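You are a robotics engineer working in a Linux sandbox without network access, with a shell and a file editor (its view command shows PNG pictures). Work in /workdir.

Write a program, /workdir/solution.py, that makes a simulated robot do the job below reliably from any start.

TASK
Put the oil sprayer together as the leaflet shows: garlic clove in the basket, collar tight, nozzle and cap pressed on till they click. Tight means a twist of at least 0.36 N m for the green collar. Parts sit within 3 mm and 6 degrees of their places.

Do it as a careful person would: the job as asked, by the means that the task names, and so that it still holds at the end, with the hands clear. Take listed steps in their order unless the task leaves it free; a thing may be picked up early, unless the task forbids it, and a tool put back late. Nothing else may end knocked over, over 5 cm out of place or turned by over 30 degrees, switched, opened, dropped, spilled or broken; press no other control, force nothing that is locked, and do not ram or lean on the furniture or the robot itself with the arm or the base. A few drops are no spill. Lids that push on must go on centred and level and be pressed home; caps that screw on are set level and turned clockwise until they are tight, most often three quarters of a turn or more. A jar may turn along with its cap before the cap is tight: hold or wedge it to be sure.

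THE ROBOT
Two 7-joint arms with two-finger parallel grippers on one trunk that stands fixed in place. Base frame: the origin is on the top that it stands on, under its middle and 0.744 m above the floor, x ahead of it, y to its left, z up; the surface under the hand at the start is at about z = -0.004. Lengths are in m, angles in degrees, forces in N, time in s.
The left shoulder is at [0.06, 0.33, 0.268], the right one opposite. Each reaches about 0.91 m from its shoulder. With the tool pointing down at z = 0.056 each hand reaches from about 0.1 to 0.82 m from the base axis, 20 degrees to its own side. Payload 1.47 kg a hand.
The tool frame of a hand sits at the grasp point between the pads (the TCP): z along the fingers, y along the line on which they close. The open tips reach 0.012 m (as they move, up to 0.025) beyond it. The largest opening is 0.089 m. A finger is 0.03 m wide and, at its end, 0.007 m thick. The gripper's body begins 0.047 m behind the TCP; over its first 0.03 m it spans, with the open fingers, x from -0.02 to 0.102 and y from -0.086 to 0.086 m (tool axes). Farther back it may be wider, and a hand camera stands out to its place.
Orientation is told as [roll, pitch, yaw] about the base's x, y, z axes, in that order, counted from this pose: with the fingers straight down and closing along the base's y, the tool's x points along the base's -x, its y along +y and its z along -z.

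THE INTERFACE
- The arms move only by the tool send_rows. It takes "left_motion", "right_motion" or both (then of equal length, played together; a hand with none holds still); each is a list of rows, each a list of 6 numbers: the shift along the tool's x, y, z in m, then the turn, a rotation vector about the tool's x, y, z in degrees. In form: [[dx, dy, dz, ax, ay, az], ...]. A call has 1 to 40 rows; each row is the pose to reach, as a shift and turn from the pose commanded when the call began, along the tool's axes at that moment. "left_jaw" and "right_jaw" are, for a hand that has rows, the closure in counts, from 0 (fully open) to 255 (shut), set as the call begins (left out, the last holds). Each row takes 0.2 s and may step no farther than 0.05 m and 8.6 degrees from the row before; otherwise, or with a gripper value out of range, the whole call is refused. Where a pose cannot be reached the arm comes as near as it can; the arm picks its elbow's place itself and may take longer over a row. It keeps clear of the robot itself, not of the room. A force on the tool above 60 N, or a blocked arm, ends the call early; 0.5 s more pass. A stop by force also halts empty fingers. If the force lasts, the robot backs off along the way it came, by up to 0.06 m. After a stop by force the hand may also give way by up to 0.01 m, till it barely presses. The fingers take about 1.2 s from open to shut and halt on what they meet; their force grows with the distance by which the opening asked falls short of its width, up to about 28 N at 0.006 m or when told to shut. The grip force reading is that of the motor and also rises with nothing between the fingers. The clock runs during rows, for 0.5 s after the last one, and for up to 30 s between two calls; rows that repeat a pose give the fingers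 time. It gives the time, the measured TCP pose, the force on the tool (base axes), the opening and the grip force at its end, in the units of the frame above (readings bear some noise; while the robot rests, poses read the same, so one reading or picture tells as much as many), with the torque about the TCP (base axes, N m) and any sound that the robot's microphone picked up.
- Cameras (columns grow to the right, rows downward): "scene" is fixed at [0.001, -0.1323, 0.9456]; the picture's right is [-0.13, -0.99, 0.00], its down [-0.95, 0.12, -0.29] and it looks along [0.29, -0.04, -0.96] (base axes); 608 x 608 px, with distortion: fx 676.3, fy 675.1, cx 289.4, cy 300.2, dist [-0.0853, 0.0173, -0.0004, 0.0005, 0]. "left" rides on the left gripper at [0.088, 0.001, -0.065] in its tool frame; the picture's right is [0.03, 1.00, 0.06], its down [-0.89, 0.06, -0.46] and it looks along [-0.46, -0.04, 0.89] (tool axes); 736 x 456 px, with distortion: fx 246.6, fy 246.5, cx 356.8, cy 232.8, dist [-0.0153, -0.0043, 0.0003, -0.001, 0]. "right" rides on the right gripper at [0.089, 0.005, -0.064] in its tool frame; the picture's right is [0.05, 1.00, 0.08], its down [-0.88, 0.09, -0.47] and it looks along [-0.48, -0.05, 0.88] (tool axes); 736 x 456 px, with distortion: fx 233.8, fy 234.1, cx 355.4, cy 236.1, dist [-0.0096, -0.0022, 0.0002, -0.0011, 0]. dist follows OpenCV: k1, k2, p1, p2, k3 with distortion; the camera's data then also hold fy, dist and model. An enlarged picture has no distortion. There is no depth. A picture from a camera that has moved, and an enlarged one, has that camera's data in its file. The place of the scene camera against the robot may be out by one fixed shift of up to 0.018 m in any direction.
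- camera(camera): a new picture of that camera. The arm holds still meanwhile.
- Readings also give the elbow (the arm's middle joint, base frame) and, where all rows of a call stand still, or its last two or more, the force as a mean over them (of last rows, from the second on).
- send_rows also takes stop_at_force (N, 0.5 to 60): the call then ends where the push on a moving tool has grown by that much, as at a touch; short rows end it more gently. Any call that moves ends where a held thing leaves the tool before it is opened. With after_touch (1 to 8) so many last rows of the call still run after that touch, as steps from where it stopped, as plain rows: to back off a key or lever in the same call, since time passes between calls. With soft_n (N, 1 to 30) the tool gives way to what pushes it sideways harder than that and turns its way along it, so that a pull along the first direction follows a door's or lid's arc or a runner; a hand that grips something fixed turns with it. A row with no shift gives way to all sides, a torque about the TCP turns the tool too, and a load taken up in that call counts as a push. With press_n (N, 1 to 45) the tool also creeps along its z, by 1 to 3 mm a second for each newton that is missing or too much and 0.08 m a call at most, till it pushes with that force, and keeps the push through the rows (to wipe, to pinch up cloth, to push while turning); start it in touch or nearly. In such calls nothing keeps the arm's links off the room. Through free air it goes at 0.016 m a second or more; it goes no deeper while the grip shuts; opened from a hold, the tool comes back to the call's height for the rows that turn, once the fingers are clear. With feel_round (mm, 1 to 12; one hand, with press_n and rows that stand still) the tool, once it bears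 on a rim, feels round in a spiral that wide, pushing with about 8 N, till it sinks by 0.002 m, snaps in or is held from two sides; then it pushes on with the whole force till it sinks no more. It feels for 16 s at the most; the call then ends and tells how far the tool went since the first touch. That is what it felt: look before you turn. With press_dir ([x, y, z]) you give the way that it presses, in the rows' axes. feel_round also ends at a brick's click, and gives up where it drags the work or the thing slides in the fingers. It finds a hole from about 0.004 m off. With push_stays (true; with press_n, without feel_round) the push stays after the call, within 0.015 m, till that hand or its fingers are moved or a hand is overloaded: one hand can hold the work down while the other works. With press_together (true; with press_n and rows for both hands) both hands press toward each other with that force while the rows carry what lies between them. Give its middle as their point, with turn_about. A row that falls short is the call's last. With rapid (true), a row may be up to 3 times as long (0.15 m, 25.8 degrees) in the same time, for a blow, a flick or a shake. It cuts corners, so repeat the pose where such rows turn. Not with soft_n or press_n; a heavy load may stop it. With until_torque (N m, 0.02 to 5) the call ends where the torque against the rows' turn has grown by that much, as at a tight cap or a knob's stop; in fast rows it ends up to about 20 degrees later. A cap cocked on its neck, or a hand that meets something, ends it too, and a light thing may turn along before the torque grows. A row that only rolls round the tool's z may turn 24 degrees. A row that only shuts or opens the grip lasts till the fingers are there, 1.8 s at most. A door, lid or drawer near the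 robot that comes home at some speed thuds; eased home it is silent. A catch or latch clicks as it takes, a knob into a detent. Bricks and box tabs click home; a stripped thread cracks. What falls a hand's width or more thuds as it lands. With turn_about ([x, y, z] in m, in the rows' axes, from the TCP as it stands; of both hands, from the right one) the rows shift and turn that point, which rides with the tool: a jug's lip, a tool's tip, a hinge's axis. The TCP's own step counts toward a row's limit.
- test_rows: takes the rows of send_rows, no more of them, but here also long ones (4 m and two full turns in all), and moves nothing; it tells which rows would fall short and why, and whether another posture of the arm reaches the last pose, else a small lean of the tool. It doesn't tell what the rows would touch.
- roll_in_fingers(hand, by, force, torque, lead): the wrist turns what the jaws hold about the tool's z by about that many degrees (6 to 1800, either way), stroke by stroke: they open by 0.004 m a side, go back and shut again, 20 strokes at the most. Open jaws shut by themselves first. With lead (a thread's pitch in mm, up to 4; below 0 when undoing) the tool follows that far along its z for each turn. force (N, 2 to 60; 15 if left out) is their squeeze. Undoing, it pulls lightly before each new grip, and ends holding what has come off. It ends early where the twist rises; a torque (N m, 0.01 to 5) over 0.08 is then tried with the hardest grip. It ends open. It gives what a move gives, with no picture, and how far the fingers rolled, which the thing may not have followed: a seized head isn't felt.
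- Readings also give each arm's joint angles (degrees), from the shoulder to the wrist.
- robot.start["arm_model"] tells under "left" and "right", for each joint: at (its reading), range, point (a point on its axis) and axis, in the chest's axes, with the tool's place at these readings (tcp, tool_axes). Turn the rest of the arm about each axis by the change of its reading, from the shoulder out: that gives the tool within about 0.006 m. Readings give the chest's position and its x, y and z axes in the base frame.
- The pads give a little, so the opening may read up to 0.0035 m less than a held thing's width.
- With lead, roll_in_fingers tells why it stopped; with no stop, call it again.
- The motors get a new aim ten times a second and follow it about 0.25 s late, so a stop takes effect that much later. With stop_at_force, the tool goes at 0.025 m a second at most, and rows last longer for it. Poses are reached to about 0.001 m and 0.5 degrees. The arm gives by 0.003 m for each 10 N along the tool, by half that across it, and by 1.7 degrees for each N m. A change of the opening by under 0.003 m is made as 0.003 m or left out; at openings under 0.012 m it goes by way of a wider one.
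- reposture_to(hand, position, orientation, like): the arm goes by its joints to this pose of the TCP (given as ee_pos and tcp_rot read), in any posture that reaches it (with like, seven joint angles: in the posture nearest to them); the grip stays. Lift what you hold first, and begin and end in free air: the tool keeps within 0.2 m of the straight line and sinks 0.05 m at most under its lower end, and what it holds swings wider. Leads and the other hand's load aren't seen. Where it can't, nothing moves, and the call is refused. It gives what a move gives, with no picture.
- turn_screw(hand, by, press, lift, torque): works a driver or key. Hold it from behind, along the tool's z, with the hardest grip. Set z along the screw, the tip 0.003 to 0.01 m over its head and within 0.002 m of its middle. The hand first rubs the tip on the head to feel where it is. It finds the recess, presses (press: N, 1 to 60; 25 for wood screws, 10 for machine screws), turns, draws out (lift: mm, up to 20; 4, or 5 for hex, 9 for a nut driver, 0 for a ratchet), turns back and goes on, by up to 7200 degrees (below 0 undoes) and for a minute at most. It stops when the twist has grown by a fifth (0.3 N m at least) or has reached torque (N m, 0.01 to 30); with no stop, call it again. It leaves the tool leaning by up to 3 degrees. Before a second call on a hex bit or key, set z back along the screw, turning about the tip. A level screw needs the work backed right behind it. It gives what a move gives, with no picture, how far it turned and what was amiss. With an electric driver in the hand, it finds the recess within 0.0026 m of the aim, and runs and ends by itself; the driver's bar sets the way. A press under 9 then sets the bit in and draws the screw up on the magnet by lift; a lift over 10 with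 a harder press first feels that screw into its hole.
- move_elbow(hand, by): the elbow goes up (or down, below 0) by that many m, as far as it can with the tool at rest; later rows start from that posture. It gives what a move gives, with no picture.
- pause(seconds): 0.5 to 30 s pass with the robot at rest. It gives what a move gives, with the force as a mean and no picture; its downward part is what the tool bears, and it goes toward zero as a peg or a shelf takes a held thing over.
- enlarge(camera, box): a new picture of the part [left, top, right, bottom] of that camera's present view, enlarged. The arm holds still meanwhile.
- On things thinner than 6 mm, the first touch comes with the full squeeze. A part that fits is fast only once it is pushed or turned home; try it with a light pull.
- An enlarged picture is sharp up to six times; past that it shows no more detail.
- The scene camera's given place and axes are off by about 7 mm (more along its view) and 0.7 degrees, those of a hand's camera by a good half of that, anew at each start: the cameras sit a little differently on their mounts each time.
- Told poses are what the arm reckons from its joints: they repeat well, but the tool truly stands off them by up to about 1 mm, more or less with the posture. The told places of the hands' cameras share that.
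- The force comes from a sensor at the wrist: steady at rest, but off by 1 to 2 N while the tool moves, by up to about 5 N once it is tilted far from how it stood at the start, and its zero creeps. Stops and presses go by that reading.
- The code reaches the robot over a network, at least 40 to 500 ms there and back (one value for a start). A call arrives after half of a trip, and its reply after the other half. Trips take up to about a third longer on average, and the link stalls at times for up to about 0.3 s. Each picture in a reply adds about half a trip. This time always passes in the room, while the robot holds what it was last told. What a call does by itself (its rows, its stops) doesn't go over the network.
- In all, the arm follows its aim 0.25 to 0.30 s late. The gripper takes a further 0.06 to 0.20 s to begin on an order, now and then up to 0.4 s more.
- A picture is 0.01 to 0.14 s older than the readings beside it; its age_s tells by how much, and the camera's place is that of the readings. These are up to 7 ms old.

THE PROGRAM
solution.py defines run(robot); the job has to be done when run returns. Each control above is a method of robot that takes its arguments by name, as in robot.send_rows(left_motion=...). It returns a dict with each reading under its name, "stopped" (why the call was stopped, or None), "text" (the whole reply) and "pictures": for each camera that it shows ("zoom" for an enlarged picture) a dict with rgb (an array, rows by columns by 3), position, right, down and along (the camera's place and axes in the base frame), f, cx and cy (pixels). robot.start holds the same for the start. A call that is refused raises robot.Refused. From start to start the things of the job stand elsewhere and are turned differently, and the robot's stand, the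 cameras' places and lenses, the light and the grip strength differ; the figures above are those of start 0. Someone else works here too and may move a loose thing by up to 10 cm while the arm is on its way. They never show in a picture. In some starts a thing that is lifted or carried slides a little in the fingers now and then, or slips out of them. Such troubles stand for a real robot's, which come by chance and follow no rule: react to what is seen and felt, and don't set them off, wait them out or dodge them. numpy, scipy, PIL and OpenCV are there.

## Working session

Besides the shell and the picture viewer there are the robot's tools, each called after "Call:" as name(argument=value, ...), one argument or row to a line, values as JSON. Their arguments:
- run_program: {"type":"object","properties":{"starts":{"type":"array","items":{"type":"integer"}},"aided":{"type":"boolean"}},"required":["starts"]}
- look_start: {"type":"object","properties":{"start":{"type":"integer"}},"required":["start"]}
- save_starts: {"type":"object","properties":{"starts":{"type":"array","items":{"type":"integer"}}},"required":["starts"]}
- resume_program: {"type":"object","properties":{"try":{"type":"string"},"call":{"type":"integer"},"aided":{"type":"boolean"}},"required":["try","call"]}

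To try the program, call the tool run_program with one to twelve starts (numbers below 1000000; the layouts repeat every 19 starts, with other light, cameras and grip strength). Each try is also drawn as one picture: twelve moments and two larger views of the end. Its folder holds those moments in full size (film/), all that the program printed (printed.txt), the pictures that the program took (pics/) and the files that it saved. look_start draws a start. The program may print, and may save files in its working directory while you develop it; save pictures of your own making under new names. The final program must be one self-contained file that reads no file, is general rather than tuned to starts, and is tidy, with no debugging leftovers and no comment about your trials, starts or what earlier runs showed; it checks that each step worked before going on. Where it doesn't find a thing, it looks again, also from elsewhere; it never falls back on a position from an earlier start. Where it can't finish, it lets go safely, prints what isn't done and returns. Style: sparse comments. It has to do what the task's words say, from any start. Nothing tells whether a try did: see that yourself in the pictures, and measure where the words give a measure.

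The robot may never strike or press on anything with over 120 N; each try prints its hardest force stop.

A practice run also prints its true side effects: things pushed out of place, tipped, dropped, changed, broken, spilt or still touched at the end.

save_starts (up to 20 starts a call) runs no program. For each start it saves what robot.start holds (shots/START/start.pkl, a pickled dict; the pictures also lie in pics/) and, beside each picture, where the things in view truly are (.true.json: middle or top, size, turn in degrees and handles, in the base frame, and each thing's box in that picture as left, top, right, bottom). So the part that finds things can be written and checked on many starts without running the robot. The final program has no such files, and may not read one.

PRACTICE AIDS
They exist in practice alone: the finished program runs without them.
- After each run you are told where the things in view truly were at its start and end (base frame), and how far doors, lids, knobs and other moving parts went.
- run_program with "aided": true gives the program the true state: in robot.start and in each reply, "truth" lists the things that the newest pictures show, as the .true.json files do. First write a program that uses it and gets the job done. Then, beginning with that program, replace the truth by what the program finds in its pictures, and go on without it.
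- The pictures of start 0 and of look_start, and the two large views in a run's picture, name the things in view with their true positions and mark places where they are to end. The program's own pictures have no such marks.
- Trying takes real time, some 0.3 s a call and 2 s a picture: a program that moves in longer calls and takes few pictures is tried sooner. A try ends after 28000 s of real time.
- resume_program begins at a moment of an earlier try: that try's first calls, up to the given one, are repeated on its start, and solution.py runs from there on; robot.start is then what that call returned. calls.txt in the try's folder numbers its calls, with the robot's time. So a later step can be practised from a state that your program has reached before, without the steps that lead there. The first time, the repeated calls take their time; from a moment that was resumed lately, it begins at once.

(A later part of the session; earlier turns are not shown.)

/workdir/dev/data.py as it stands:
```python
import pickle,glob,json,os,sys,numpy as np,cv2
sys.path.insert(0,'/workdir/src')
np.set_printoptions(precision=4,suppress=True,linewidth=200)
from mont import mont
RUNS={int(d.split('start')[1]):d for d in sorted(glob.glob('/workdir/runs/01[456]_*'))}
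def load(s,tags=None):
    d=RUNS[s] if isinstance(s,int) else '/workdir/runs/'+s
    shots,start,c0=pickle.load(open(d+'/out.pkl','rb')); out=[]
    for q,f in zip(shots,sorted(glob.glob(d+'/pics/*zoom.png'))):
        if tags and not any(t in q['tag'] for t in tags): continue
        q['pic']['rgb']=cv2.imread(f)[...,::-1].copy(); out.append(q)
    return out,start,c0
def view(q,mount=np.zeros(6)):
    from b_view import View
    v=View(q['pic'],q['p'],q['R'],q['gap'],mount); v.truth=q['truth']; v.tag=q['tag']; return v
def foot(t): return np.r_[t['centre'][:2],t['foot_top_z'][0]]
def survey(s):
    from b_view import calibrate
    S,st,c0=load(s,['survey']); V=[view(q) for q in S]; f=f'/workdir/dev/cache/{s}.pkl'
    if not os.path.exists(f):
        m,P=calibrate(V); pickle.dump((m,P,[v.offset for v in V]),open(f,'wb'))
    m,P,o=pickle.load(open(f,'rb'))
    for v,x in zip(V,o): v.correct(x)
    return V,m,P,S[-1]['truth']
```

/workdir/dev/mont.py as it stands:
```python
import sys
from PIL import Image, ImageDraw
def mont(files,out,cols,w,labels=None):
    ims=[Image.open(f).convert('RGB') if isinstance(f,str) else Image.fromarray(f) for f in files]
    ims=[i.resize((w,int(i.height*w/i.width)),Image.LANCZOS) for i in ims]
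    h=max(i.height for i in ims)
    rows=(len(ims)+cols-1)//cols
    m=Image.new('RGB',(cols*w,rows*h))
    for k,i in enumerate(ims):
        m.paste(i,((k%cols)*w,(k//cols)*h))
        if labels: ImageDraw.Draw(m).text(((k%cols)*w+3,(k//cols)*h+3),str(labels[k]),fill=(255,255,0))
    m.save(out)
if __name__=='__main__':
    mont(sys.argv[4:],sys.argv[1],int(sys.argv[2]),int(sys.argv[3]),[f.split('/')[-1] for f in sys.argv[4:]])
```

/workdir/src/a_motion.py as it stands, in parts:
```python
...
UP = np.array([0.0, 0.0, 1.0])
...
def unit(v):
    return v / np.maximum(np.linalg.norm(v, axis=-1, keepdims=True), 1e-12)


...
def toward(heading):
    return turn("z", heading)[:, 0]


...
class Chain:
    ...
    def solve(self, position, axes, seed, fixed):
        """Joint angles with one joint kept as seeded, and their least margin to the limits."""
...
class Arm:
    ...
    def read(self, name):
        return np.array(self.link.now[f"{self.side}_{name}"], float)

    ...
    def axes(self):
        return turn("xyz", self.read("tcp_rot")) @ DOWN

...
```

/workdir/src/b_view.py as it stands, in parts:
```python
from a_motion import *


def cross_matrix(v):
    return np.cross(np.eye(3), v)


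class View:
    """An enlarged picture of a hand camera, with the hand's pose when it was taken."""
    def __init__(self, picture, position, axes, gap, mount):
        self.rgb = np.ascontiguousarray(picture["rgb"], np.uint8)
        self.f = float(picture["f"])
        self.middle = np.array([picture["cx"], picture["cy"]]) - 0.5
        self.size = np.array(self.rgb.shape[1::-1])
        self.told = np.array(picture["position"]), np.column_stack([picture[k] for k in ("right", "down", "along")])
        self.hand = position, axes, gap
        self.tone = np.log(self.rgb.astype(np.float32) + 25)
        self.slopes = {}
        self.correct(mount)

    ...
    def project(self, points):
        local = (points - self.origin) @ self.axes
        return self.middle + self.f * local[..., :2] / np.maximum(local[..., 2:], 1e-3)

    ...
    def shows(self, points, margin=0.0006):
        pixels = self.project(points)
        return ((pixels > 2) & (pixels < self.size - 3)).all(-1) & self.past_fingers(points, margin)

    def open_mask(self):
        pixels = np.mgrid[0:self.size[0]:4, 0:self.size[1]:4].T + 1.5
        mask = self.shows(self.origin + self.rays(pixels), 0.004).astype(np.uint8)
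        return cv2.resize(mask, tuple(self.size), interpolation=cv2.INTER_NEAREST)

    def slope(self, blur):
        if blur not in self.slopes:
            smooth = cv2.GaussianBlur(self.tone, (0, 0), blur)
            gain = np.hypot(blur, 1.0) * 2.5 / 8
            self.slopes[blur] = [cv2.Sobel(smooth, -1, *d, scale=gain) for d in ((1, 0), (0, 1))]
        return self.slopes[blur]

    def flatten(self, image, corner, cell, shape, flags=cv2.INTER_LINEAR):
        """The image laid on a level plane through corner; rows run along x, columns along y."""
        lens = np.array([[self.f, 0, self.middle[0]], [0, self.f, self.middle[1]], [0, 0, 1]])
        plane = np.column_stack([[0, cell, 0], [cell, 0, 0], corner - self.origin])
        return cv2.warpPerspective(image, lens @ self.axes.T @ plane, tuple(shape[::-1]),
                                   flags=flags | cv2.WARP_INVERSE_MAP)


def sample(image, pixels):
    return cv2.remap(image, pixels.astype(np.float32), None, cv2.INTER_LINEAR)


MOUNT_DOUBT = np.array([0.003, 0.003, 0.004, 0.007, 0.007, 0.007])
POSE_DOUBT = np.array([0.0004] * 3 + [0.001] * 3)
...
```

```bash
cd /workdir/dev && cat > /tmp/v1.py <<'E'
import sys; sys.path.insert(0,'/workdir/dev')
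from data import *
V,m,P,T=survey(3)
mont([v.rgb for v in V],'/tmp/s3.png',3,620)
S,st,c0=load(3,['hover','close','held','target','after','tight'])
mont([q['pic']['rgb'] for q in S],'/tmp/c3.png',5,380,[q['tag'] for q in S])
for n,t in T.items(): print(n,t['centre'],t['size'],t['yaw'],t['tilt'])
E
python /tmp/v1.py
```

```text
bottle [0.235, -0.237, 0.052] [0.054, 0.054, 0.11] 99.0 0
basket [0.28, -0.062, 0.046] [0.038, 0.038, 0.1] 75.0 0
clove [0.27, -0.316, 0.003] [0.022, 0.015, 0.013] -24.0 0
seal [0.295, -0.266, 0.001] [0.038, 0.038, 0.01] 105.0 0
pump [0.355, -0.262, 0.03] [0.036, 0.036, 0.066] 161.0 0
collar [0.393, -0.332, 0.011] [0.049, 0.049, 0.03] -14.0 0
nozzle [0.388, -0.398, 0.004] [0.015, 0.015, 0.016] -42.0 0
cap [0.249, -0.448, 0.015] [0.039, 0.039, 0.036] 89.0 0
threaded spindle [0.413, 0.014, 0.052] [0.024, 0.024, 0.101] 67.0 0
spindle holder [0.413, 0.014, 0.011] [0.056, 0.056, 0.03] -113.0 0
pasta press leaflet [0.588, 0.187, 0.135] [0.439, 0.201, 0.277] -93.0 0
black thumb nut [0.347, 0.05, 0.005] [0.022, 0.022, 0.017] 73.0 0
red hand grip [0.406, 0.11, 0.004] [0.058, 0.058, 0.015] -95.0 0
oil sprayer leaflet [0.562, -0.262, 0.135] [0.439, 0.201, 0.277] -93.0 0
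pump holder [0.388, -0.139, 0.007] [0.118, 0.052, 0.021] -104.0 0
gas ring leaflet [0.537, -0.702, 0.135] [0.439, 0.201, 0.277] -93.0 0
fettuccine die [0.326, 0.384, 0.004] [0.038, 0.038, 0.015] -137.0 0
white piston [0.319, 0.509, 0.01] [0.042, 0.042, 0.028] -72.0 0
pasta press stand [0.335, 0.257, 0.039] [0.127, 0.112, 0.085] -95.0 0
bronze washer [0.272, 0.018, -0.001] [0.022, 0.022, 0.005] -123.0 0
bronze press head [0.3, 0.106, 0.01] [0.059, 0.059, 0.028] 93.0 0
```

View /tmp/s3.png

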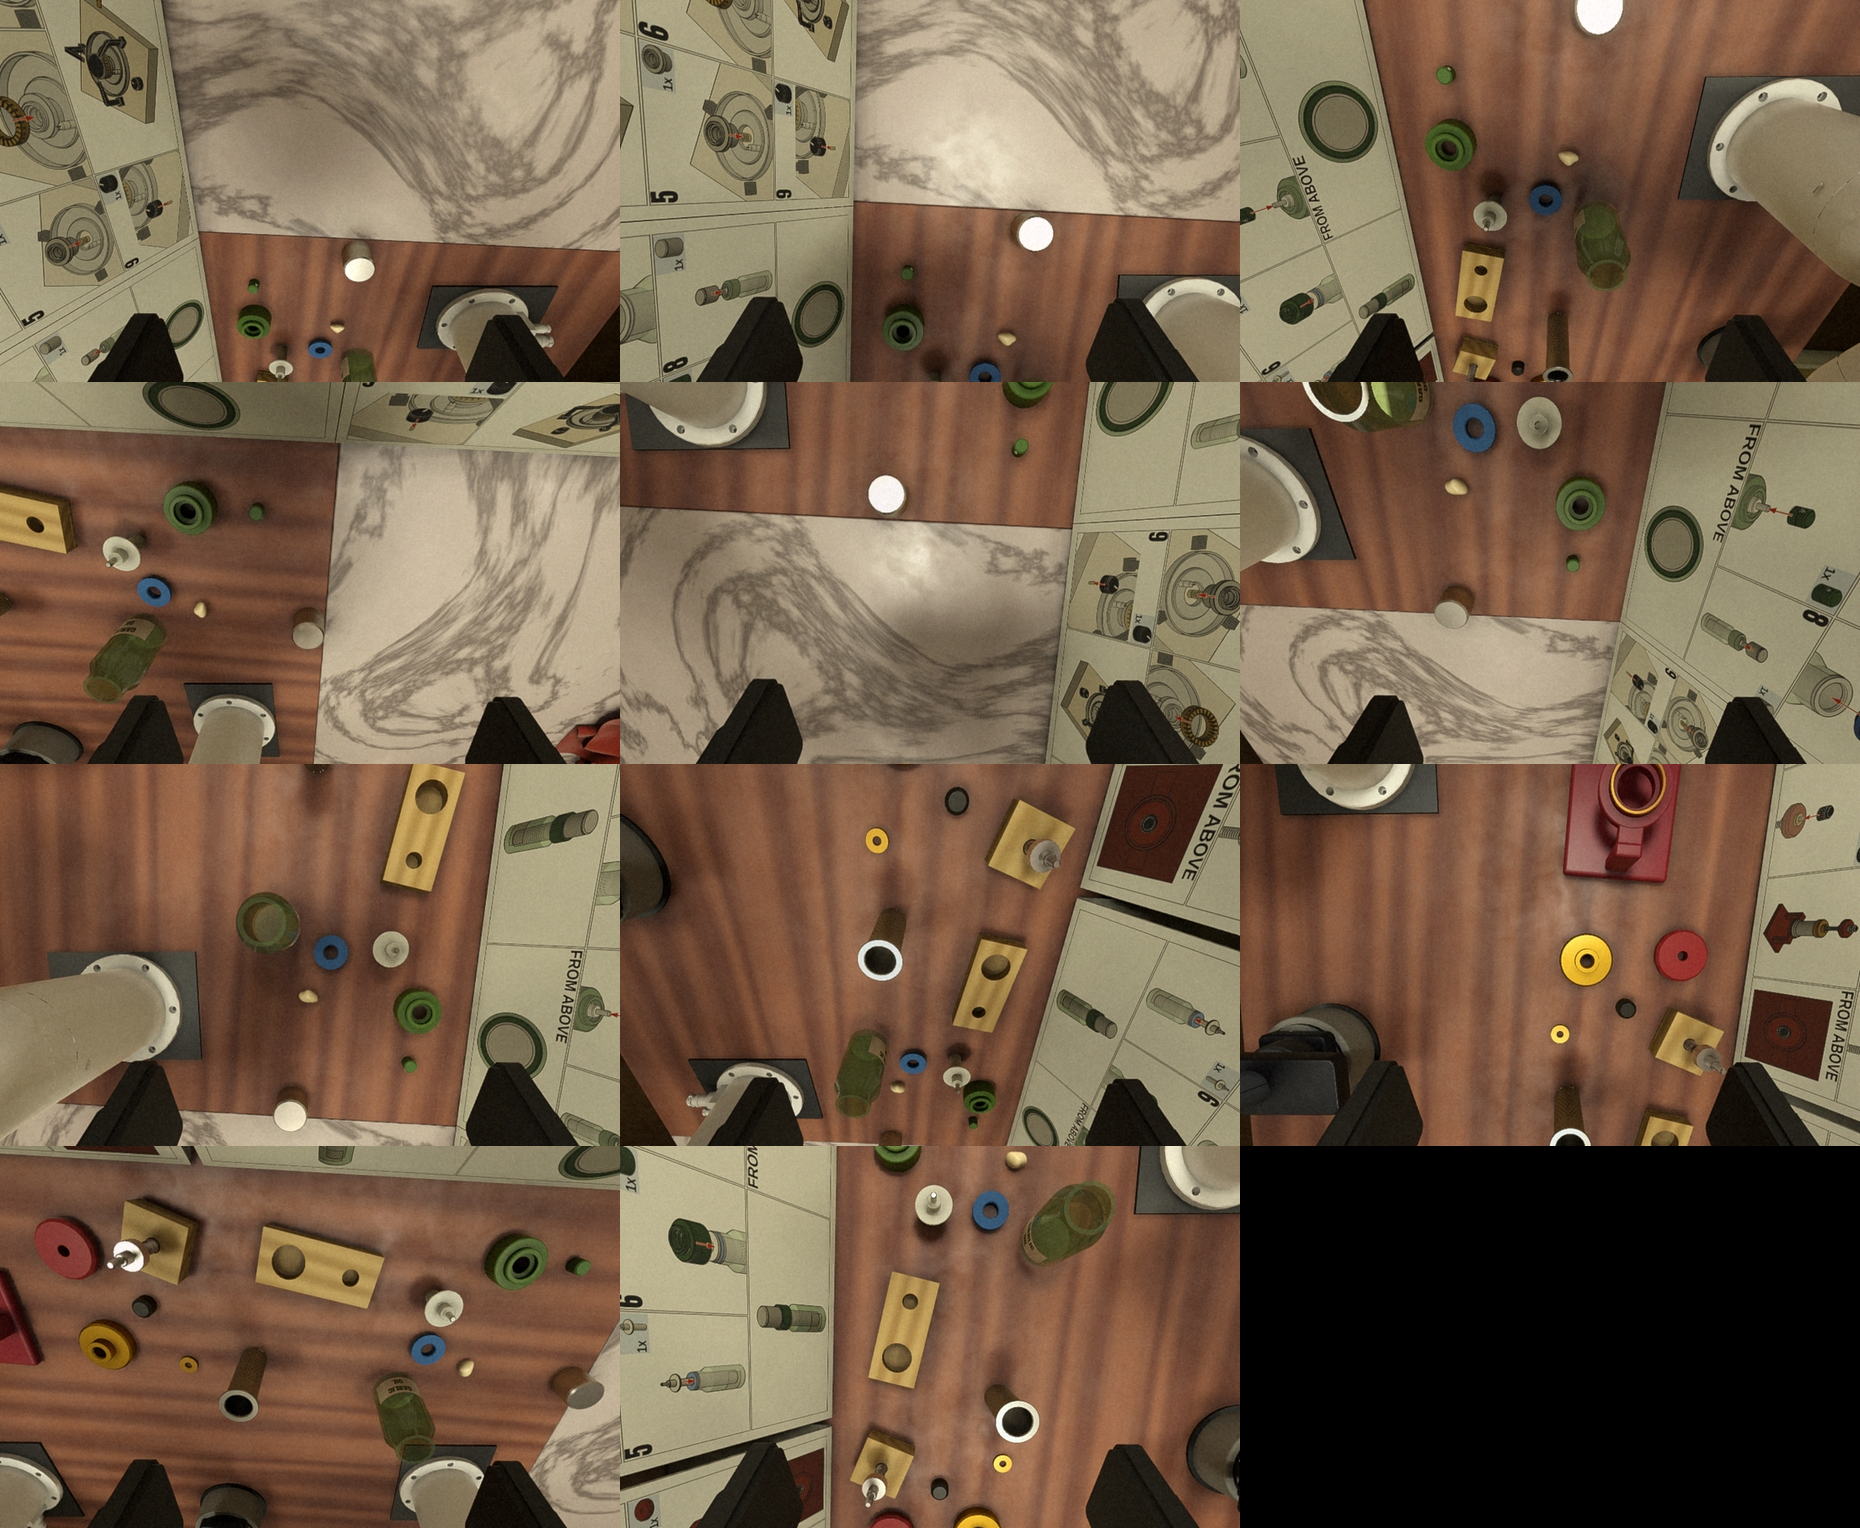

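View /tmp/c3.png

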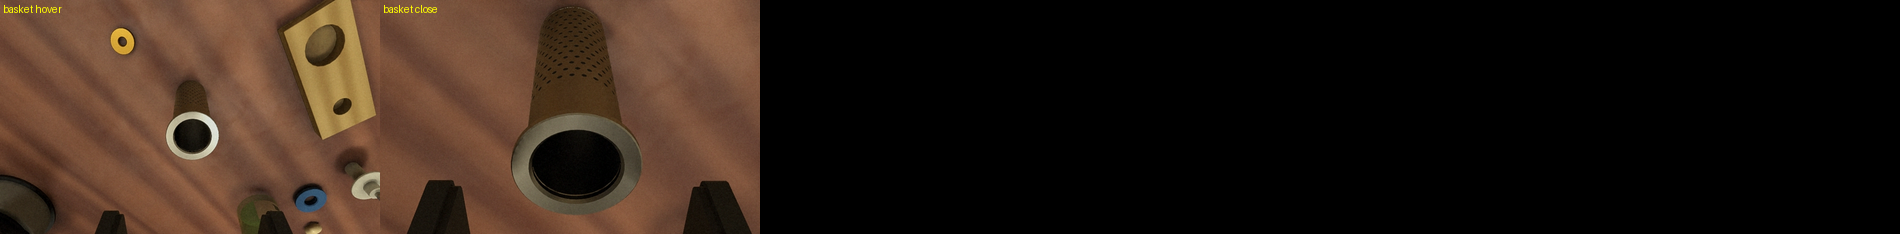

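```bash
cd /workdir/dev && cat > /tmp/v1.py <<'E'
import sys; sys.path.insert(0,'/workdir/dev')
from data import *
for s in RUNS:
    shots=pickle.load(open(RUNS[s]+'/out.pkl','rb'))[0]; print(s,len(shots),shots[-1]['tag'],end=' | ')
S,st,c0=load(12,['hover','close','held','target','after','tight'])
mont([q['pic']['rgb'] for q in S if 'tight' not in q['tag']],'/tmp/c3.png',5,380,[q['tag'] for q in S if 'tight' not in q['tag']])
E
python /tmp/v1.py
```

```text
1 37 collar tight | 2 47 cap after | 3 13 basket close | 4 31 pump after | 5 13 basket close | 6 44 cap close | 7 23 seal close | 8 44 cap target | 10 49 cap after | 11 47 cap after | 12 37 collar tight | 13 37 collar tight | 14 37 collar tight | 15 37 collar tight | 16 23 seal close | 17 47 cap after | 18 44 cap target | 19 23 seal close | 22 47 cap after | 9 37 collar tight | 
```

View /tmp/c3.png

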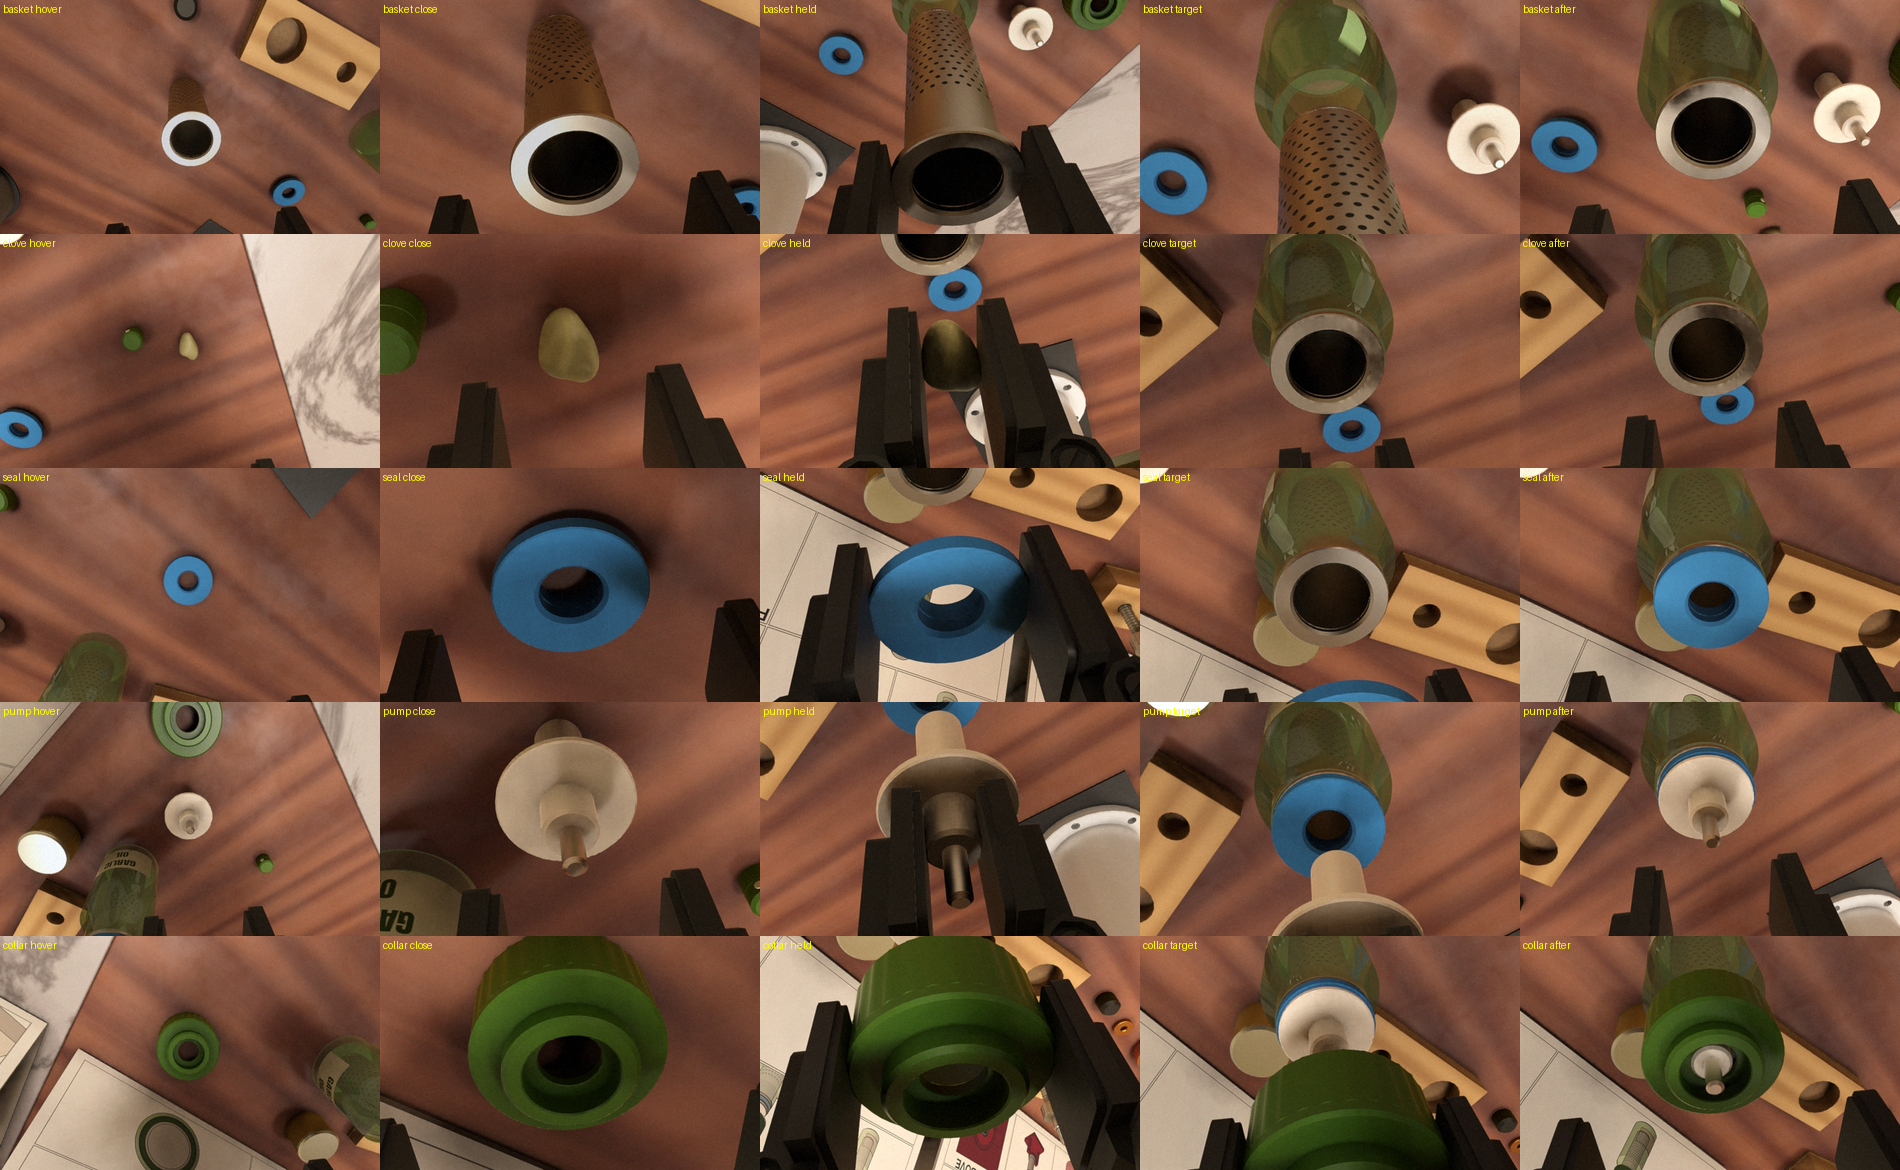

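```bash
cd /workdir && python - <<'E'
import re
s=open('src/b_view.py').read()
s=s.replace('''def cross_matrix(v):
    return np.cross(np.eye(3), v)


''','''def tone(rgb):
    return np.log(rgb.astype(np.float32) + 25)


''')
s=s.replace('''        self.tone = np.log(self.rgb.astype(np.float32) + 25)
        self.slopes = {}
''','''        self.fields = {}
''')
a=s.index('    def slope(self'); b=s.index('    def flatten')
s=s[:a]+'''    def pixels_per_m(self, point):
        return self.f / max(0.03, (point - self.origin) @ self.axes[:, 2])

    def edges(self, blur):
        """Edge directions as doubled angles (cos, sin), near unit length on edges, and where the view is open."""
        if blur not in self.fields:
            smooth = cv2.GaussianBlur(tone(self.rgb), (0, 0), blur)
            gx, gy = (cv2.Sobel(smooth, -1, *d, scale=np.hypot(blur, 1) * 0.31) for d in ((1, 0), (0, 1)))
            xx, yy, xy = (np.einsum("ijk,ijk->ij", a, b) for a, b in ((gx, gx), (gy, gy), (gx, gy)))
            strongest = cv2.dilate(xx + yy, np.ones((2 * int(blur) + 1,) * 2)) + FAINT_EDGE ** 2
            self.fields[blur] = np.dstack([xx - yy, 2 * xy, strongest]) * (self.open_mask() / strongest)[..., None]
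        return self.fields[blur]

'''+s[b:]
s=s.replace('from a_motion import *\n','from a_motion import *\n\nFAINT_EDGE = 0.1\n')
s=s.replace('[0.003, 0.003, 0.004, 0.007','[0.003, 0.003, 0.007, 0.007')
open('src/b_view.py','w').write(s)
E
rm -f dev/cache/*.pkl
cat > src/c_part.py <<'E'
from b_view import *

# Sections of the round parts as (radius, height) in mm: out along the foot, up the outside, down the inside.
SECTIONS = {
    "bottle": [(0, 0), (27, 0), (29, 2), (29, 90), (21, 102), (21, 118), (17.3, 118), (17.3, 102), (0, 102)],
    "basket": [(0, 0), (15, 0), (16.5, 1.5), (16.5, 104), (20.5, 104), (20.5, 107), (15, 107), (14, 106),
               (14, 2), (0, 2)],
    "clove": [(0, 0), (4.2, 1), (6.7, 3.5), (7.6, 7), (7.4, 11), (6, 16), (3.9, 21), (2.2, 23.2), (0, 24)],
    "seal": [(8.5, 0), (13.5, 0), (13.5, 6), (20.5, 6), (20.5, 11), (9.5, 11), (8.5, 10)],
    "pump": [(0, 0), (7, 0), (8, 1), (8, 40), (19.5, 40), (19.5, 43), (7.5, 43), (7.5, 57), (3, 57), (3, 71),
             (0, 71)],
    "collar": [(22, 0), (26, 0), (26, 23), (24, 25), (17.5, 25), (17.5, 31), (16.5, 32), (13, 32), (13, 25),
               (9.3, 25), (9.3, 21), (22, 21)],
    "nozzle": [(3.2, 0), (8, 0), (8, 15.5), (6.5, 17), (0, 17), (0, 10), (3.2, 10)],
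    "cap": [(18, 0), (21, 0), (21, 37), (19, 39), (0, 39), (0, 36), (18, 36)],
}


class Part:
    """A solid of revolution, with the place of its foot and the direction of its axis."""

    def __init__(self, name, scale=1.0, foot=np.zeros(3), axis=UP):
        self.name, self.scale, self.foot, self.axis = name, scale, np.array(foot), unit(np.array(axis))
        self.section = np.array(SECTIONS[name]) * 0.001 * scale
        self.radius, self.height = self.section.max(0)
        self.sides = np.roll(self.section, -1, 0) - self.section
        self.normals = unit(self.sides[:, ::-1] * [1, -1])
        self.middle = self.foot + self.axis * self.height / 2
        self.top = self.foot + self.axis * self.height
        self.tilt = np.degrees(np.arccos(np.clip(self.axis[2], -1, 1)))

    def moved(self, shift, rotation=np.eye(3), pivot=None, growth=1.0):
        pivot = self.middle if pivot is None else pivot
        foot = pivot + shift + growth * rotation @ (self.foot - pivot)
        return Part(self.name, self.scale * growth, foot, rotation @ self.axis)

    def frame(self, eye):
        across = unit(np.cross(self.axis, eye - self.foot + [1e-7, 2e-7, 0]))
        return np.column_stack([np.cross(across, self.axis), across, self.axis])

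    def hides(self, points, eye):
        """Whether the part lies between each point and the eye."""
        frame = self.frame(eye)
        (x, y, z), (dx, dy, dz) = ((points - self.foot) @ frame).T[..., None], ((eye - points) @ frame).T[..., None]
        nr, nz = self.normals.T
        level = np.sum(self.normals * self.section, 1) - nz * z
        a = nr ** 2 * (dx ** 2 + dy ** 2) - (nz * dz) ** 2 + 1e-15
        b = nr ** 2 * (x * dx + y * dy) + level * nz * dz
        root = np.sqrt(np.maximum(b ** 2 - a * (nr ** 2 * (x ** 2 + y ** 2) - level ** 2), 0))
        t = np.array([-b - root, -b + root]) / a
        r, h = np.hypot(x + t * dx, y + t * dy) - self.section[:, 0], z + t * dz - self.section[:, 1]
        along = (r * self.sides[:, 0] + h * self.sides[:, 1]) / np.sum(self.sides ** 2, 1)
        return ((t > 0) & (t < 1) & (along >= 0) & (along <= 1) & (np.abs(r * nr + h * nz) < 1e-6)).any((0, 2))

    def rings(self, section, spacing):
        """Points round each (radius, height): the ring's number, the angle (rad), and the point in own axes."""
        counts = np.ceil(2 * np.pi * np.maximum(section[:, 0] - 0.0005, 0) / spacing).astype(int)
        ring = np.repeat(np.arange(len(section)), counts)
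        angle = 2 * np.pi * (np.arange(len(ring)) + 0.5) / counts[ring]
        return ring, angle, revolve(section[ring], angle)

    def outline(self, eye, spacing, others=()):
        """Points on the edges seen from the eye, with their directions and weights."""
        frame = self.frame(eye)
        ex, _, ez = (eye - self.foot) @ frame
        before, (r, z) = np.roll(self.normals, 1, 0), self.section.T
        ring, angle, points = self.rings(self.section + 5e-5 * (before + self.normals), spacing)
        faces = [n[ring, 0] * (ex * np.cos(angle) - r[ring]) + n[ring, 1] * (ez - z[ring]) > 0
                 for n in (before, self.normals)]
        sharp = np.sum(before * self.normals, 1) < 0.8
        weights = np.where(faces[0] != faces[1], 1.0, 0.4 * sharp[ring] * faces[0])
        directions = np.column_stack([-np.sin(angle), np.cos(angle), 0 * angle])
        cos = (r - self.normals[:, 1] * (ez - z) / (self.normals[:, 0] + 1e-9)) / ex
        counts = np.round(np.linalg.norm(self.sides, axis=1) / spacing).astype(int)
        counts *= 2 * ((np.abs(cos) < 1) & (self.normals[:, 0] > 0))
        side = np.repeat(np.arange(len(r)), counts)
        number = np.arange(len(side))
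        angle = np.arccos(cos[side]) * (-1) ** number
        share = (number % counts[side] + 0.5) / counts[side]
        flanks = self.section[side] + self.sides[side] * share[:, None] + 5e-5 * self.normals[side]
        points = self.foot + np.vstack([points, revolve(flanks, angle)]) @ frame.T
        directions = np.vstack([directions, revolve(unit(self.sides[side]), angle)]) @ frame.T
        weights = np.r_[weights, np.ones(len(side))]
        for part in (self, *others):
            weights[weights > 0] *= ~part.hides(points[weights > 0], eye)
        return points[weights > 0], directions[weights > 0], weights[weights > 0] * spacing

    def skin(self, spacing):
        """Points spread over the surface."""
        lengths = np.r_[0, np.cumsum(np.linalg.norm(self.sides, axis=1))]
        steps = np.arange(spacing / 2, lengths[-1], spacing)
        side = np.searchsorted(lengths, steps) - 1
        section = self.section[side] + unit(self.sides[side]) * (steps - lengths[side])[:, None]
        return self.foot + self.rings(section + 5e-5 * self.normals[side], spacing)[2] @ self.frame(UP).T


def revolve(section, angle):
    return np.column_stack([section[:, 0] * np.cos(angle), section[:, 0] * np.sin(angle), section[:, 1]])


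def picture_normals(view, points, directions):
    return unit(view.project(points + 1e-4 * directions) - view.project(points))[:, ::-1] * [1, -1]


def edge_pull(view, points, directions, reach):
    """For each point: how far off (px) the picture's edges within reach (m) lie, and how clear they are."""
    zoom = view.pixels_per_m(points.mean(0))
    reach, blur = max(0.7, reach * zoom), max(0.7, 0.00018 * zoom)
    normals = picture_normals(view, points, directions)
    steps = np.arange(-int(3 * reach + 3 * blur), int(3 * reach + 3 * blur) + 1)
    lines = view.project(points)[:, None] + steps[:, None] * normals[:, None]
    aside = normals[:, None, ::-1] * [1, -1] * max(0.7, 0.0003 * zoom)
    profile = np.mean([tone(sample(view.rgb, lines + n * aside)) for n in range(-2, 3)], 0)
    slope = np.linalg.norm(ndimage.gaussian_filter1d(profile, blur, 1, order=1), axis=2) * 2.5 * np.hypot(blur, 1)
    left, middle, right = slope[:, :-2], slope[:, 1:-1], slope[:, 2:]
    peak = (middle > left) & (middle >= right)
    place = steps[1:-1] + np.where(peak, 0.5 * (right - left) / np.maximum(2 * middle - left - right, 1e-9), 0)
    pull = peak * middle ** 3 / (middle ** 2.5 + FAINT_EDGE ** 2.5) * np.exp(-0.5 * (place / reach) ** 2)
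    total = pull.sum(1) + 1e-9
    return np.sum(pull * place, 1) / total, total / (total + 0.15), normals


def fit(part, views, freedoms, pivot=None, others=(), reach=0.0015):
    """Draws the part onto the pictures' edges.

    Each freedom is a likely size of change: shift, turn about the pivot (rad) and growth.
    Returns the part and the share of its outline that lies on edges.
    """
    pivot = part.foot if pivot is None else pivot
    freedoms, x, now = np.array(freedoms, float), np.zeros(len(freedoms)), part
    for spread in np.r_[np.geomspace(reach, 0.0004, 8), 0.0004, 0.0004]:
        normal, rhs, on_edge, length = np.eye(len(x)), -x, 0.0, 1e-9
        for view in views:
            points, directions, weights = now.outline(view.origin, 0.0015, others)
            seen = view.shows(points)
            if seen.sum() < 8:
                continue
            points, weights = points[seen], weights[seen]
            offset, clear, normals = edge_pull(view, points, directions[seen], spread)
            arms = points - pivot - x @ freedoms[:, :3]
            motion = freedoms[:, None, :3] + np.cross(freedoms[:, None, 3:6], arms) + freedoms[:, None, 6:] * arms
            jac = np.sum((view.project(points + 0.01 * motion) - view.project(points)) * normals, 2) / 0.01
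            doubt = np.hypot(0.4, 0.00025 * view.pixels_per_m(now.middle))
            trust = clear * weights / 0.015 / doubt ** 2
            normal, rhs = normal + (jac * trust) @ jac.T, rhs + jac @ (trust * offset)
            on_edge, length = on_edge + clear @ weights, length + weights.sum()
        x = x + np.linalg.solve(normal, rhs)
        change = x @ freedoms
        now = part.moved(change[:3], Rotation.from_rotvec(change[3:6]).as_matrix(), pivot, 1 + change[6])
    return now, on_edge / length


def freedoms(shift, tilt=(0, 0, 0), growth=0.003, axes=np.eye(3)):
    """Independent changes along and about the given axes; tilt is in degrees."""
    basis = np.eye(7)
    basis[:3, :3] = basis[3:6, 3:6] = axes.T
    return basis * np.r_[shift, np.radians(tilt), growth][:, None]
E
sed -i 's/None, cv2.INTER_LINEAR)$/None, cv2.INTER_LINEAR, borderMode=cv2.BORDER_REPLICATE)/' src/b_view.py
cat >> dev/data.py <<'E'
def kz(T):
    return np.mean([T['bottle']['size'][2]/.118,T['basket']['size'][2]/.107]),np.mean([T[n]['foot_top_z'][0] for n in ('bottle','basket','seal','collar','cap','nozzle')])
def draw(v,parts,img=None,up=1,others=()):
    img=cv2.resize(v.rgb,None,fx=up,fy=up,interpolation=cv2.INTER_CUBIC) if img is None else img
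    for p in parts:
        P,D,W=p.outline(v.origin,max(.001,5/up/v.pixels_per_m(p.middle)),[o for o in others if o is not p]); m=v.shows(P)
        for q,w in zip((v.project(P[m])+.5)*up-.5,W[m]): cv2.circle(img,(int(q[0]*16),int(q[1]*16)),14,(255,0,255) if w>W.max()*.9 else (0,255,255),-1,cv2.LINE_AA,4)
    return img
E
cat > /tmp/v2.py <<'E'
import sys,time; sys.path.insert(0,'/workdir/dev')
from data import *
from c_part import *
for s in sorted(RUNS):
    V,m,P,T=survey(s); k,z0=kz(T); t0=time.time(); o=''
    for n in SECTIONS:
        if n=='clove': continue
        p=Part(n,k,foot(T[n])); q,c=fit(p,V,freedoms([.003,.003,.002],growth=.03))
        o+=' %s[%4.1f %4.1f %4.1f|%4.1f %.2f]'%(n[:3],*(q.foot-p.foot)*1000,(q.scale/k-1)*100,c)
    print('%2d'%s,o,'%.1f'%(time.time()-t0))
E
python /tmp/v2.py
```

```text
 1  bot[-0.1  0.4  1.9|-1.4 0.74] bas[ 0.2  0.7  1.8|-1.2 0.75] sea[-0.1  0.9  2.0|-2.5 0.74] pum[ 0.2  0.8  1.5|-0.6 0.75] col[-0.0  1.2  2.4|-1.3 0.67] noz[-0.1  1.0  1.5|-4.5 0.77] cap[-0.0  1.0  1.1|-1.5 0.65] 1.1
 2  bot[-0.5  1.0  1.1|-0.6 0.70] bas[ 0.1  0.6  1.3|-1.0 0.77] sea[-0.7  0.3  0.9|-2.5 0.79] pum[ 0.5  0.5  0.3|-0.4 0.77] col[ 0.0  0.9  0.9|-0.8 0.69] noz[-0.6  1.1  1.0|-1.3 0.80] cap[-0.5  1.1 -0.2|-1.3 0.70] 1.2
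 3  bot[-0.7 -0.1  2.0|-0.7 0.72] bas[ 0.3 -1.0  2.3|-1.1 0.81] sea[-0.1 -0.7  1.5|-2.1 0.77] pum[-0.0 -0.4  1.7|-0.9 0.78] col[-0.7 -0.7  1.6|-1.1 0.70] noz[-0.6 -0.5  1.2|-2.5 0.78] cap[-0.5 -0.9  0.7|-0.9 0.68] 1.3
 4  bot[ 0.2  0.4  1.3|-0.8 0.71] bas[ 0.7  0.1  0.1|-0.3 0.73] sea[-0.6  0.5  0.2|-1.1 0.77] pum[-0.5 -0.1  0.6|-0.9 0.80] col[ 0.2  0.5  0.9|-0.6 0.68] noz[-0.1 -0.1  0.2|-2.5 0.80] cap[-0.0  0.0  0.0|-1.0 0.72] 1.4
 5  bot[-0.2  0.6  0.3|-0.8 0.69] bas[-0.5  0.4  0.8|-1.1 0.76] sea[-0.4  0.8  0.6|-1.6 0.77] pum[-0.0  0.1 -0.2|-1.0 0.78] col[-0.4  0.6 -0.2|-1.5 0.72] noz[-0.8  0.3 -0.6|-4.9 0.76] cap[ 0.2  0.5 -1.2|-1.3 0.70] 1.3
 6  bot[-0.1 -0.6  1.0|-1.2 0.71] bas[ 0.6 -0.5  0.9|-0.9 0.76] sea[-0.5 -0.9  0.9|-1.7 0.77] pum[-0.3 -0.6  0.4|-0.6 0.78] col[-0.3 -0.4  0.7|-2.2 0.70] noz[ 0.2 -0.1 -0.0|-5.1 0.76] cap[-0.2 -0.2 -0.1|-1.0 0.69] 1.3
 7  bot[ 1.2 -1.8 -0.5|-0.5 0.74] bas[ 1.7 -0.9  0.6|-1.0 0.78] sea[ 2.0 -1.4 -1.2|-1.2 0.76] pum[ 0.8 -0.9 -1.2|-1.3 0.77] col[ 1.0 -1.5 -0.4|-0.6 0.74] noz[ 1.4 -1.7 -1.6|-2.6 0.76] cap[ 1.6 -1.6 -1.9|-1.0 0.66] 1.3
 8  bot[-0.2 -0.5  0.3|-0.6 0.73] bas[ 0.0 -0.8  0.2|-0.6 0.72] sea[-0.4 -0.3 -0.2|-1.2 0.73] pum[ 0.3 -0.8 -0.3|-0.5 0.77] col[-0.4 -0.4  0.1|-1.1 0.71] noz[ 0.6 -0.3 -0.1|-1.7 0.81] cap[ 0.0 -0.3 -1.2|-1.0 0.65] 1.2
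 9  bot[ 0.3  0.2  0.8|-0.6 0.73] bas[ 0.2  0.2  1.2|-1.1 0.73] sea[ 0.6 -0.6  1.1|-2.4 0.78] pum[-0.6 -0.2  0.6|-0.9 0.80] col[-0.2  0.4  0.5|-0.8 0.75] noz[-0.2  0.3  0.0|-5.5 0.70] cap[-0.3 -0.3 -0.1|-1.2 0.72] 1.0
10  bot[-0.0  0.5  0.7|-0.8 0.71] bas[ 0.1  0.5  1.1|-1.2 0.74] sea[ 0.4  0.6  0.5|-2.6 0.79] pum[ 0.1  0.3  0.2|-1.0 0.79] col[-0.0  0.5  0.4|-0.9 0.71] noz[-0.5  0.6 -0.4|-4.2 0.77] cap[-0.4  0.5 -0.6|-1.8 0.70] 1.1
11  bot[ 0.6  0.6  0.8|-1.0 0.73] bas[ 0.7 -0.2  2.3|-1.7 0.76] sea[ 0.8  0.1  1.0|-2.4 0.74] pum[ 0.2 -0.0  0.5|-0.7 0.75] col[ 0.3  0.1  1.0|-0.9 0.71] noz[ 1.0  0.2  0.5|-2.5 0.77] cap[ 0.2 -0.4 -0.4|-1.7 0.67] 1.3
12  bot[-0.3  0.3  0.3|-0.7 0.71] bas[-0.2  0.6  1.7|-1.5 0.75] sea[-0.8  0.9  0.7|-2.0 0.74] pum[-0.1  0.3 -0.8| 0.0 0.74] col[-0.2  0.4  0.2|-1.3 0.68] noz[-1.1  0.1 -0.5|-4.8 0.75] cap[-0.4  1.0 -0.6|-0.5 0.66] 1.5
13  bot[ 0.3  0.8  0.8|-0.9 0.67] bas[ 0.3  0.7  1.6|-1.3 0.74] sea[ 0.3  0.4  1.2|-1.1 0.74] pum[-0.3  1.1  0.2|-0.3 0.76] col[-0.4  1.0  0.7|-1.8 0.68] noz[ 0.2  0.8 -0.3|-5.2 0.75] cap[ 0.0  1.5  0.0|-2.5 0.66] 1.3
14  bot[-0.2 -0.2  1.0|-0.7 0.73] bas[ 0.6  0.0  1.3|-0.8 0.74] sea[ 0.0  0.0  1.0|-2.2 0.70] pum[ 0.5  0.5  1.1|-1.3 0.75] col[ 0.1  0.2  1.0|-1.1 0.71] noz[ 0.5  0.2  0.7|-2.9 0.80] cap[-0.2 -0.1  0.1|-0.8 0.73] 1.5
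15  bot[ 0.3 -0.1  1.1|-0.8 0.74] bas[ 0.4 -1.1  0.8|-0.7 0.78] sea[ 0.6 -0.2  0.8|-2.2 0.78] pum[ 1.1 -0.8  0.1|-1.3 0.78] col[ 0.2 -0.6  0.8|-1.9 0.75] noz[ 0.6 -1.1  0.5|-1.3 0.78] cap[ 1.0 -0.9  0.2|-1.6 0.72] 1.4
16  bot[ 0.2 -0.5  0.2|-0.4 0.65] bas[-0.0  0.3  2.2|-1.5 0.77] sea[-0.0 -0.0  0.7|-0.7 0.74] pum[ 0.4 -0.2 -0.1| 0.3 0.74] col[ 0.1 -0.4  0.4|-1.5 0.67] noz[ 0.0 -1.1 -0.6|-5.7 0.75] cap[-0.0 -0.5 -1.0|-1.6 0.65] 1.2
17  bot[ 0.7 -0.0  0.3|-0.5 0.70] bas[ 0.3 -0.3  1.6|-1.0 0.76] sea[ 1.5 -0.6  0.9|-0.2 0.75] pum[ 1.0  0.1  0.6|-0.1 0.71] col[ 1.6 -0.4  0.8|-1.1 0.68] noz[ 0.3 -0.3 -0.3|-4.3 0.74] cap[ 0.6 -0.1 -0.5|-0.9 0.63] 1.3
18  bot[-0.2  0.1  1.1|-0.8 0.69] bas[ 0.5 -0.1  1.8|-1.0 0.69] sea[ 0.0  0.1  1.2|-1.2 0.77] pum[-0.4  0.6  0.8|-0.6 0.74] col[ 0.3 -0.1  1.5|-1.4 0.69] noz[-0.4 -0.5  0.5|-5.9 0.73] cap[-0.0  0.7  0.2|-1.5 0.70] 1.3
19  bot[ 0.3  0.2  0.1|-0.8 0.74] bas[ 0.4  0.2  0.6|-1.3 0.78] sea[-0.3 -0.6  0.2|-2.5 0.79] pum[-0.1 -0.4  0.3|-1.3 0.79] col[-0.2  0.1  0.3|-1.6 0.73] noz[ 0.4 -0.2 -0.9|-3.2 0.80] cap[ 0.3 -0.1 -0.8|-0.7 0.73] 1.2
22  bot[ 0.2  0.4  1.0|-0.5 0.71] bas[ 1.1 -0.5  1.3|-1.0 0.80] sea[ 0.9 -0.1  1.4|-1.4 0.79] pum[ 0.9  0.1  0.5|-0.1 0.79] col[ 0.4 -0.3  0.8|-1.6 0.71] noz[ 0.5 -0.1  0.1|-4.0 0.76] cap[ 0.6 -0.2 -0.0|-1.9 0.66] 1.2
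```

```bash
cd /workdir && cat > /tmp/v3.py <<'E'
import sys,time; sys.path.insert(0,'/workdir/dev')
from data import *
from c_part import *
s=int(sys.argv[1])
V,m,P,T=survey(s); k,z0=kz(T); ims=[]
for q in load(s,['close'])[0]+load(s,['basket target'])[0]:
    n=q['tag'].split()[0]; v=view(q,m)
    if 'target' in q['tag']: n='bottle'
    if n=='clove':
        a=toward(v.truth[n]['yaw']); best=[]
        for sg in (1,-1):
            p=Part(n,k,v.truth[n]['centre']-sg*a*.012*k,sg*a); best.append(fit(p,[v],freedoms([.003,.003,.001],[0,0,10],.01),p.middle))
        f,c=max(best,key=lambda b:b[1]); print([b[1] for b in best])
    else:
        p=Part(n,k,foot(v.truth[n])); f,c=fit(p,[v],freedoms([.003,.003,.001],growth=.003))
    print(n,(f.middle-p.middle)*1000,f.scale/k,c)
    im=draw(v,[f],up=2); u=(v.project(f.middle if n not in('bottle','basket') else f.top)*2).astype(int); R=int(min(450,2*v.pixels_per_m(f.top)*max(f.radius*1.3,.016)))
    x=np.clip(u[0],R,im.shape[1]-R); y=np.clip(u[1],R,im.shape[0]-R); ims.append(im[y-R:y+R,x-R:x+R])
mont(ims,'/tmp/c.png',4,480)
E
python /tmp/v3.py 22
```

```text
basket [ 0.4964 -1.281  -0.1649] 0.9996694819262351 0.8313273903432739
[np.float64(0.8075318921087), np.float64(0.7736273915777166)]
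clove [ 0.3435 -1.7123  0.3036] 1.0023452996593678 0.8075318921087
seal [-0.1121 -0.312  -0.3639] 0.9995891998392905 0.8563661857452243
pump [-0.1239 -0.0801 -0.8924] 0.998631864228177 0.8248261455277632
collar [-0.6034 -0.4117  0.3305] 1.0004115503145994 0.7528283940879243
nozzle [-0.3308  0.0129 -0.2498] 0.9997009587385699 0.8214698976165984
cap [-0.9344  0.0054  0.2502] 1.0004026408490694 0.7806151096326983
bottle [0.3541 0.4844 0.0903] 1.0002707805340525 0.7527278564768806
```

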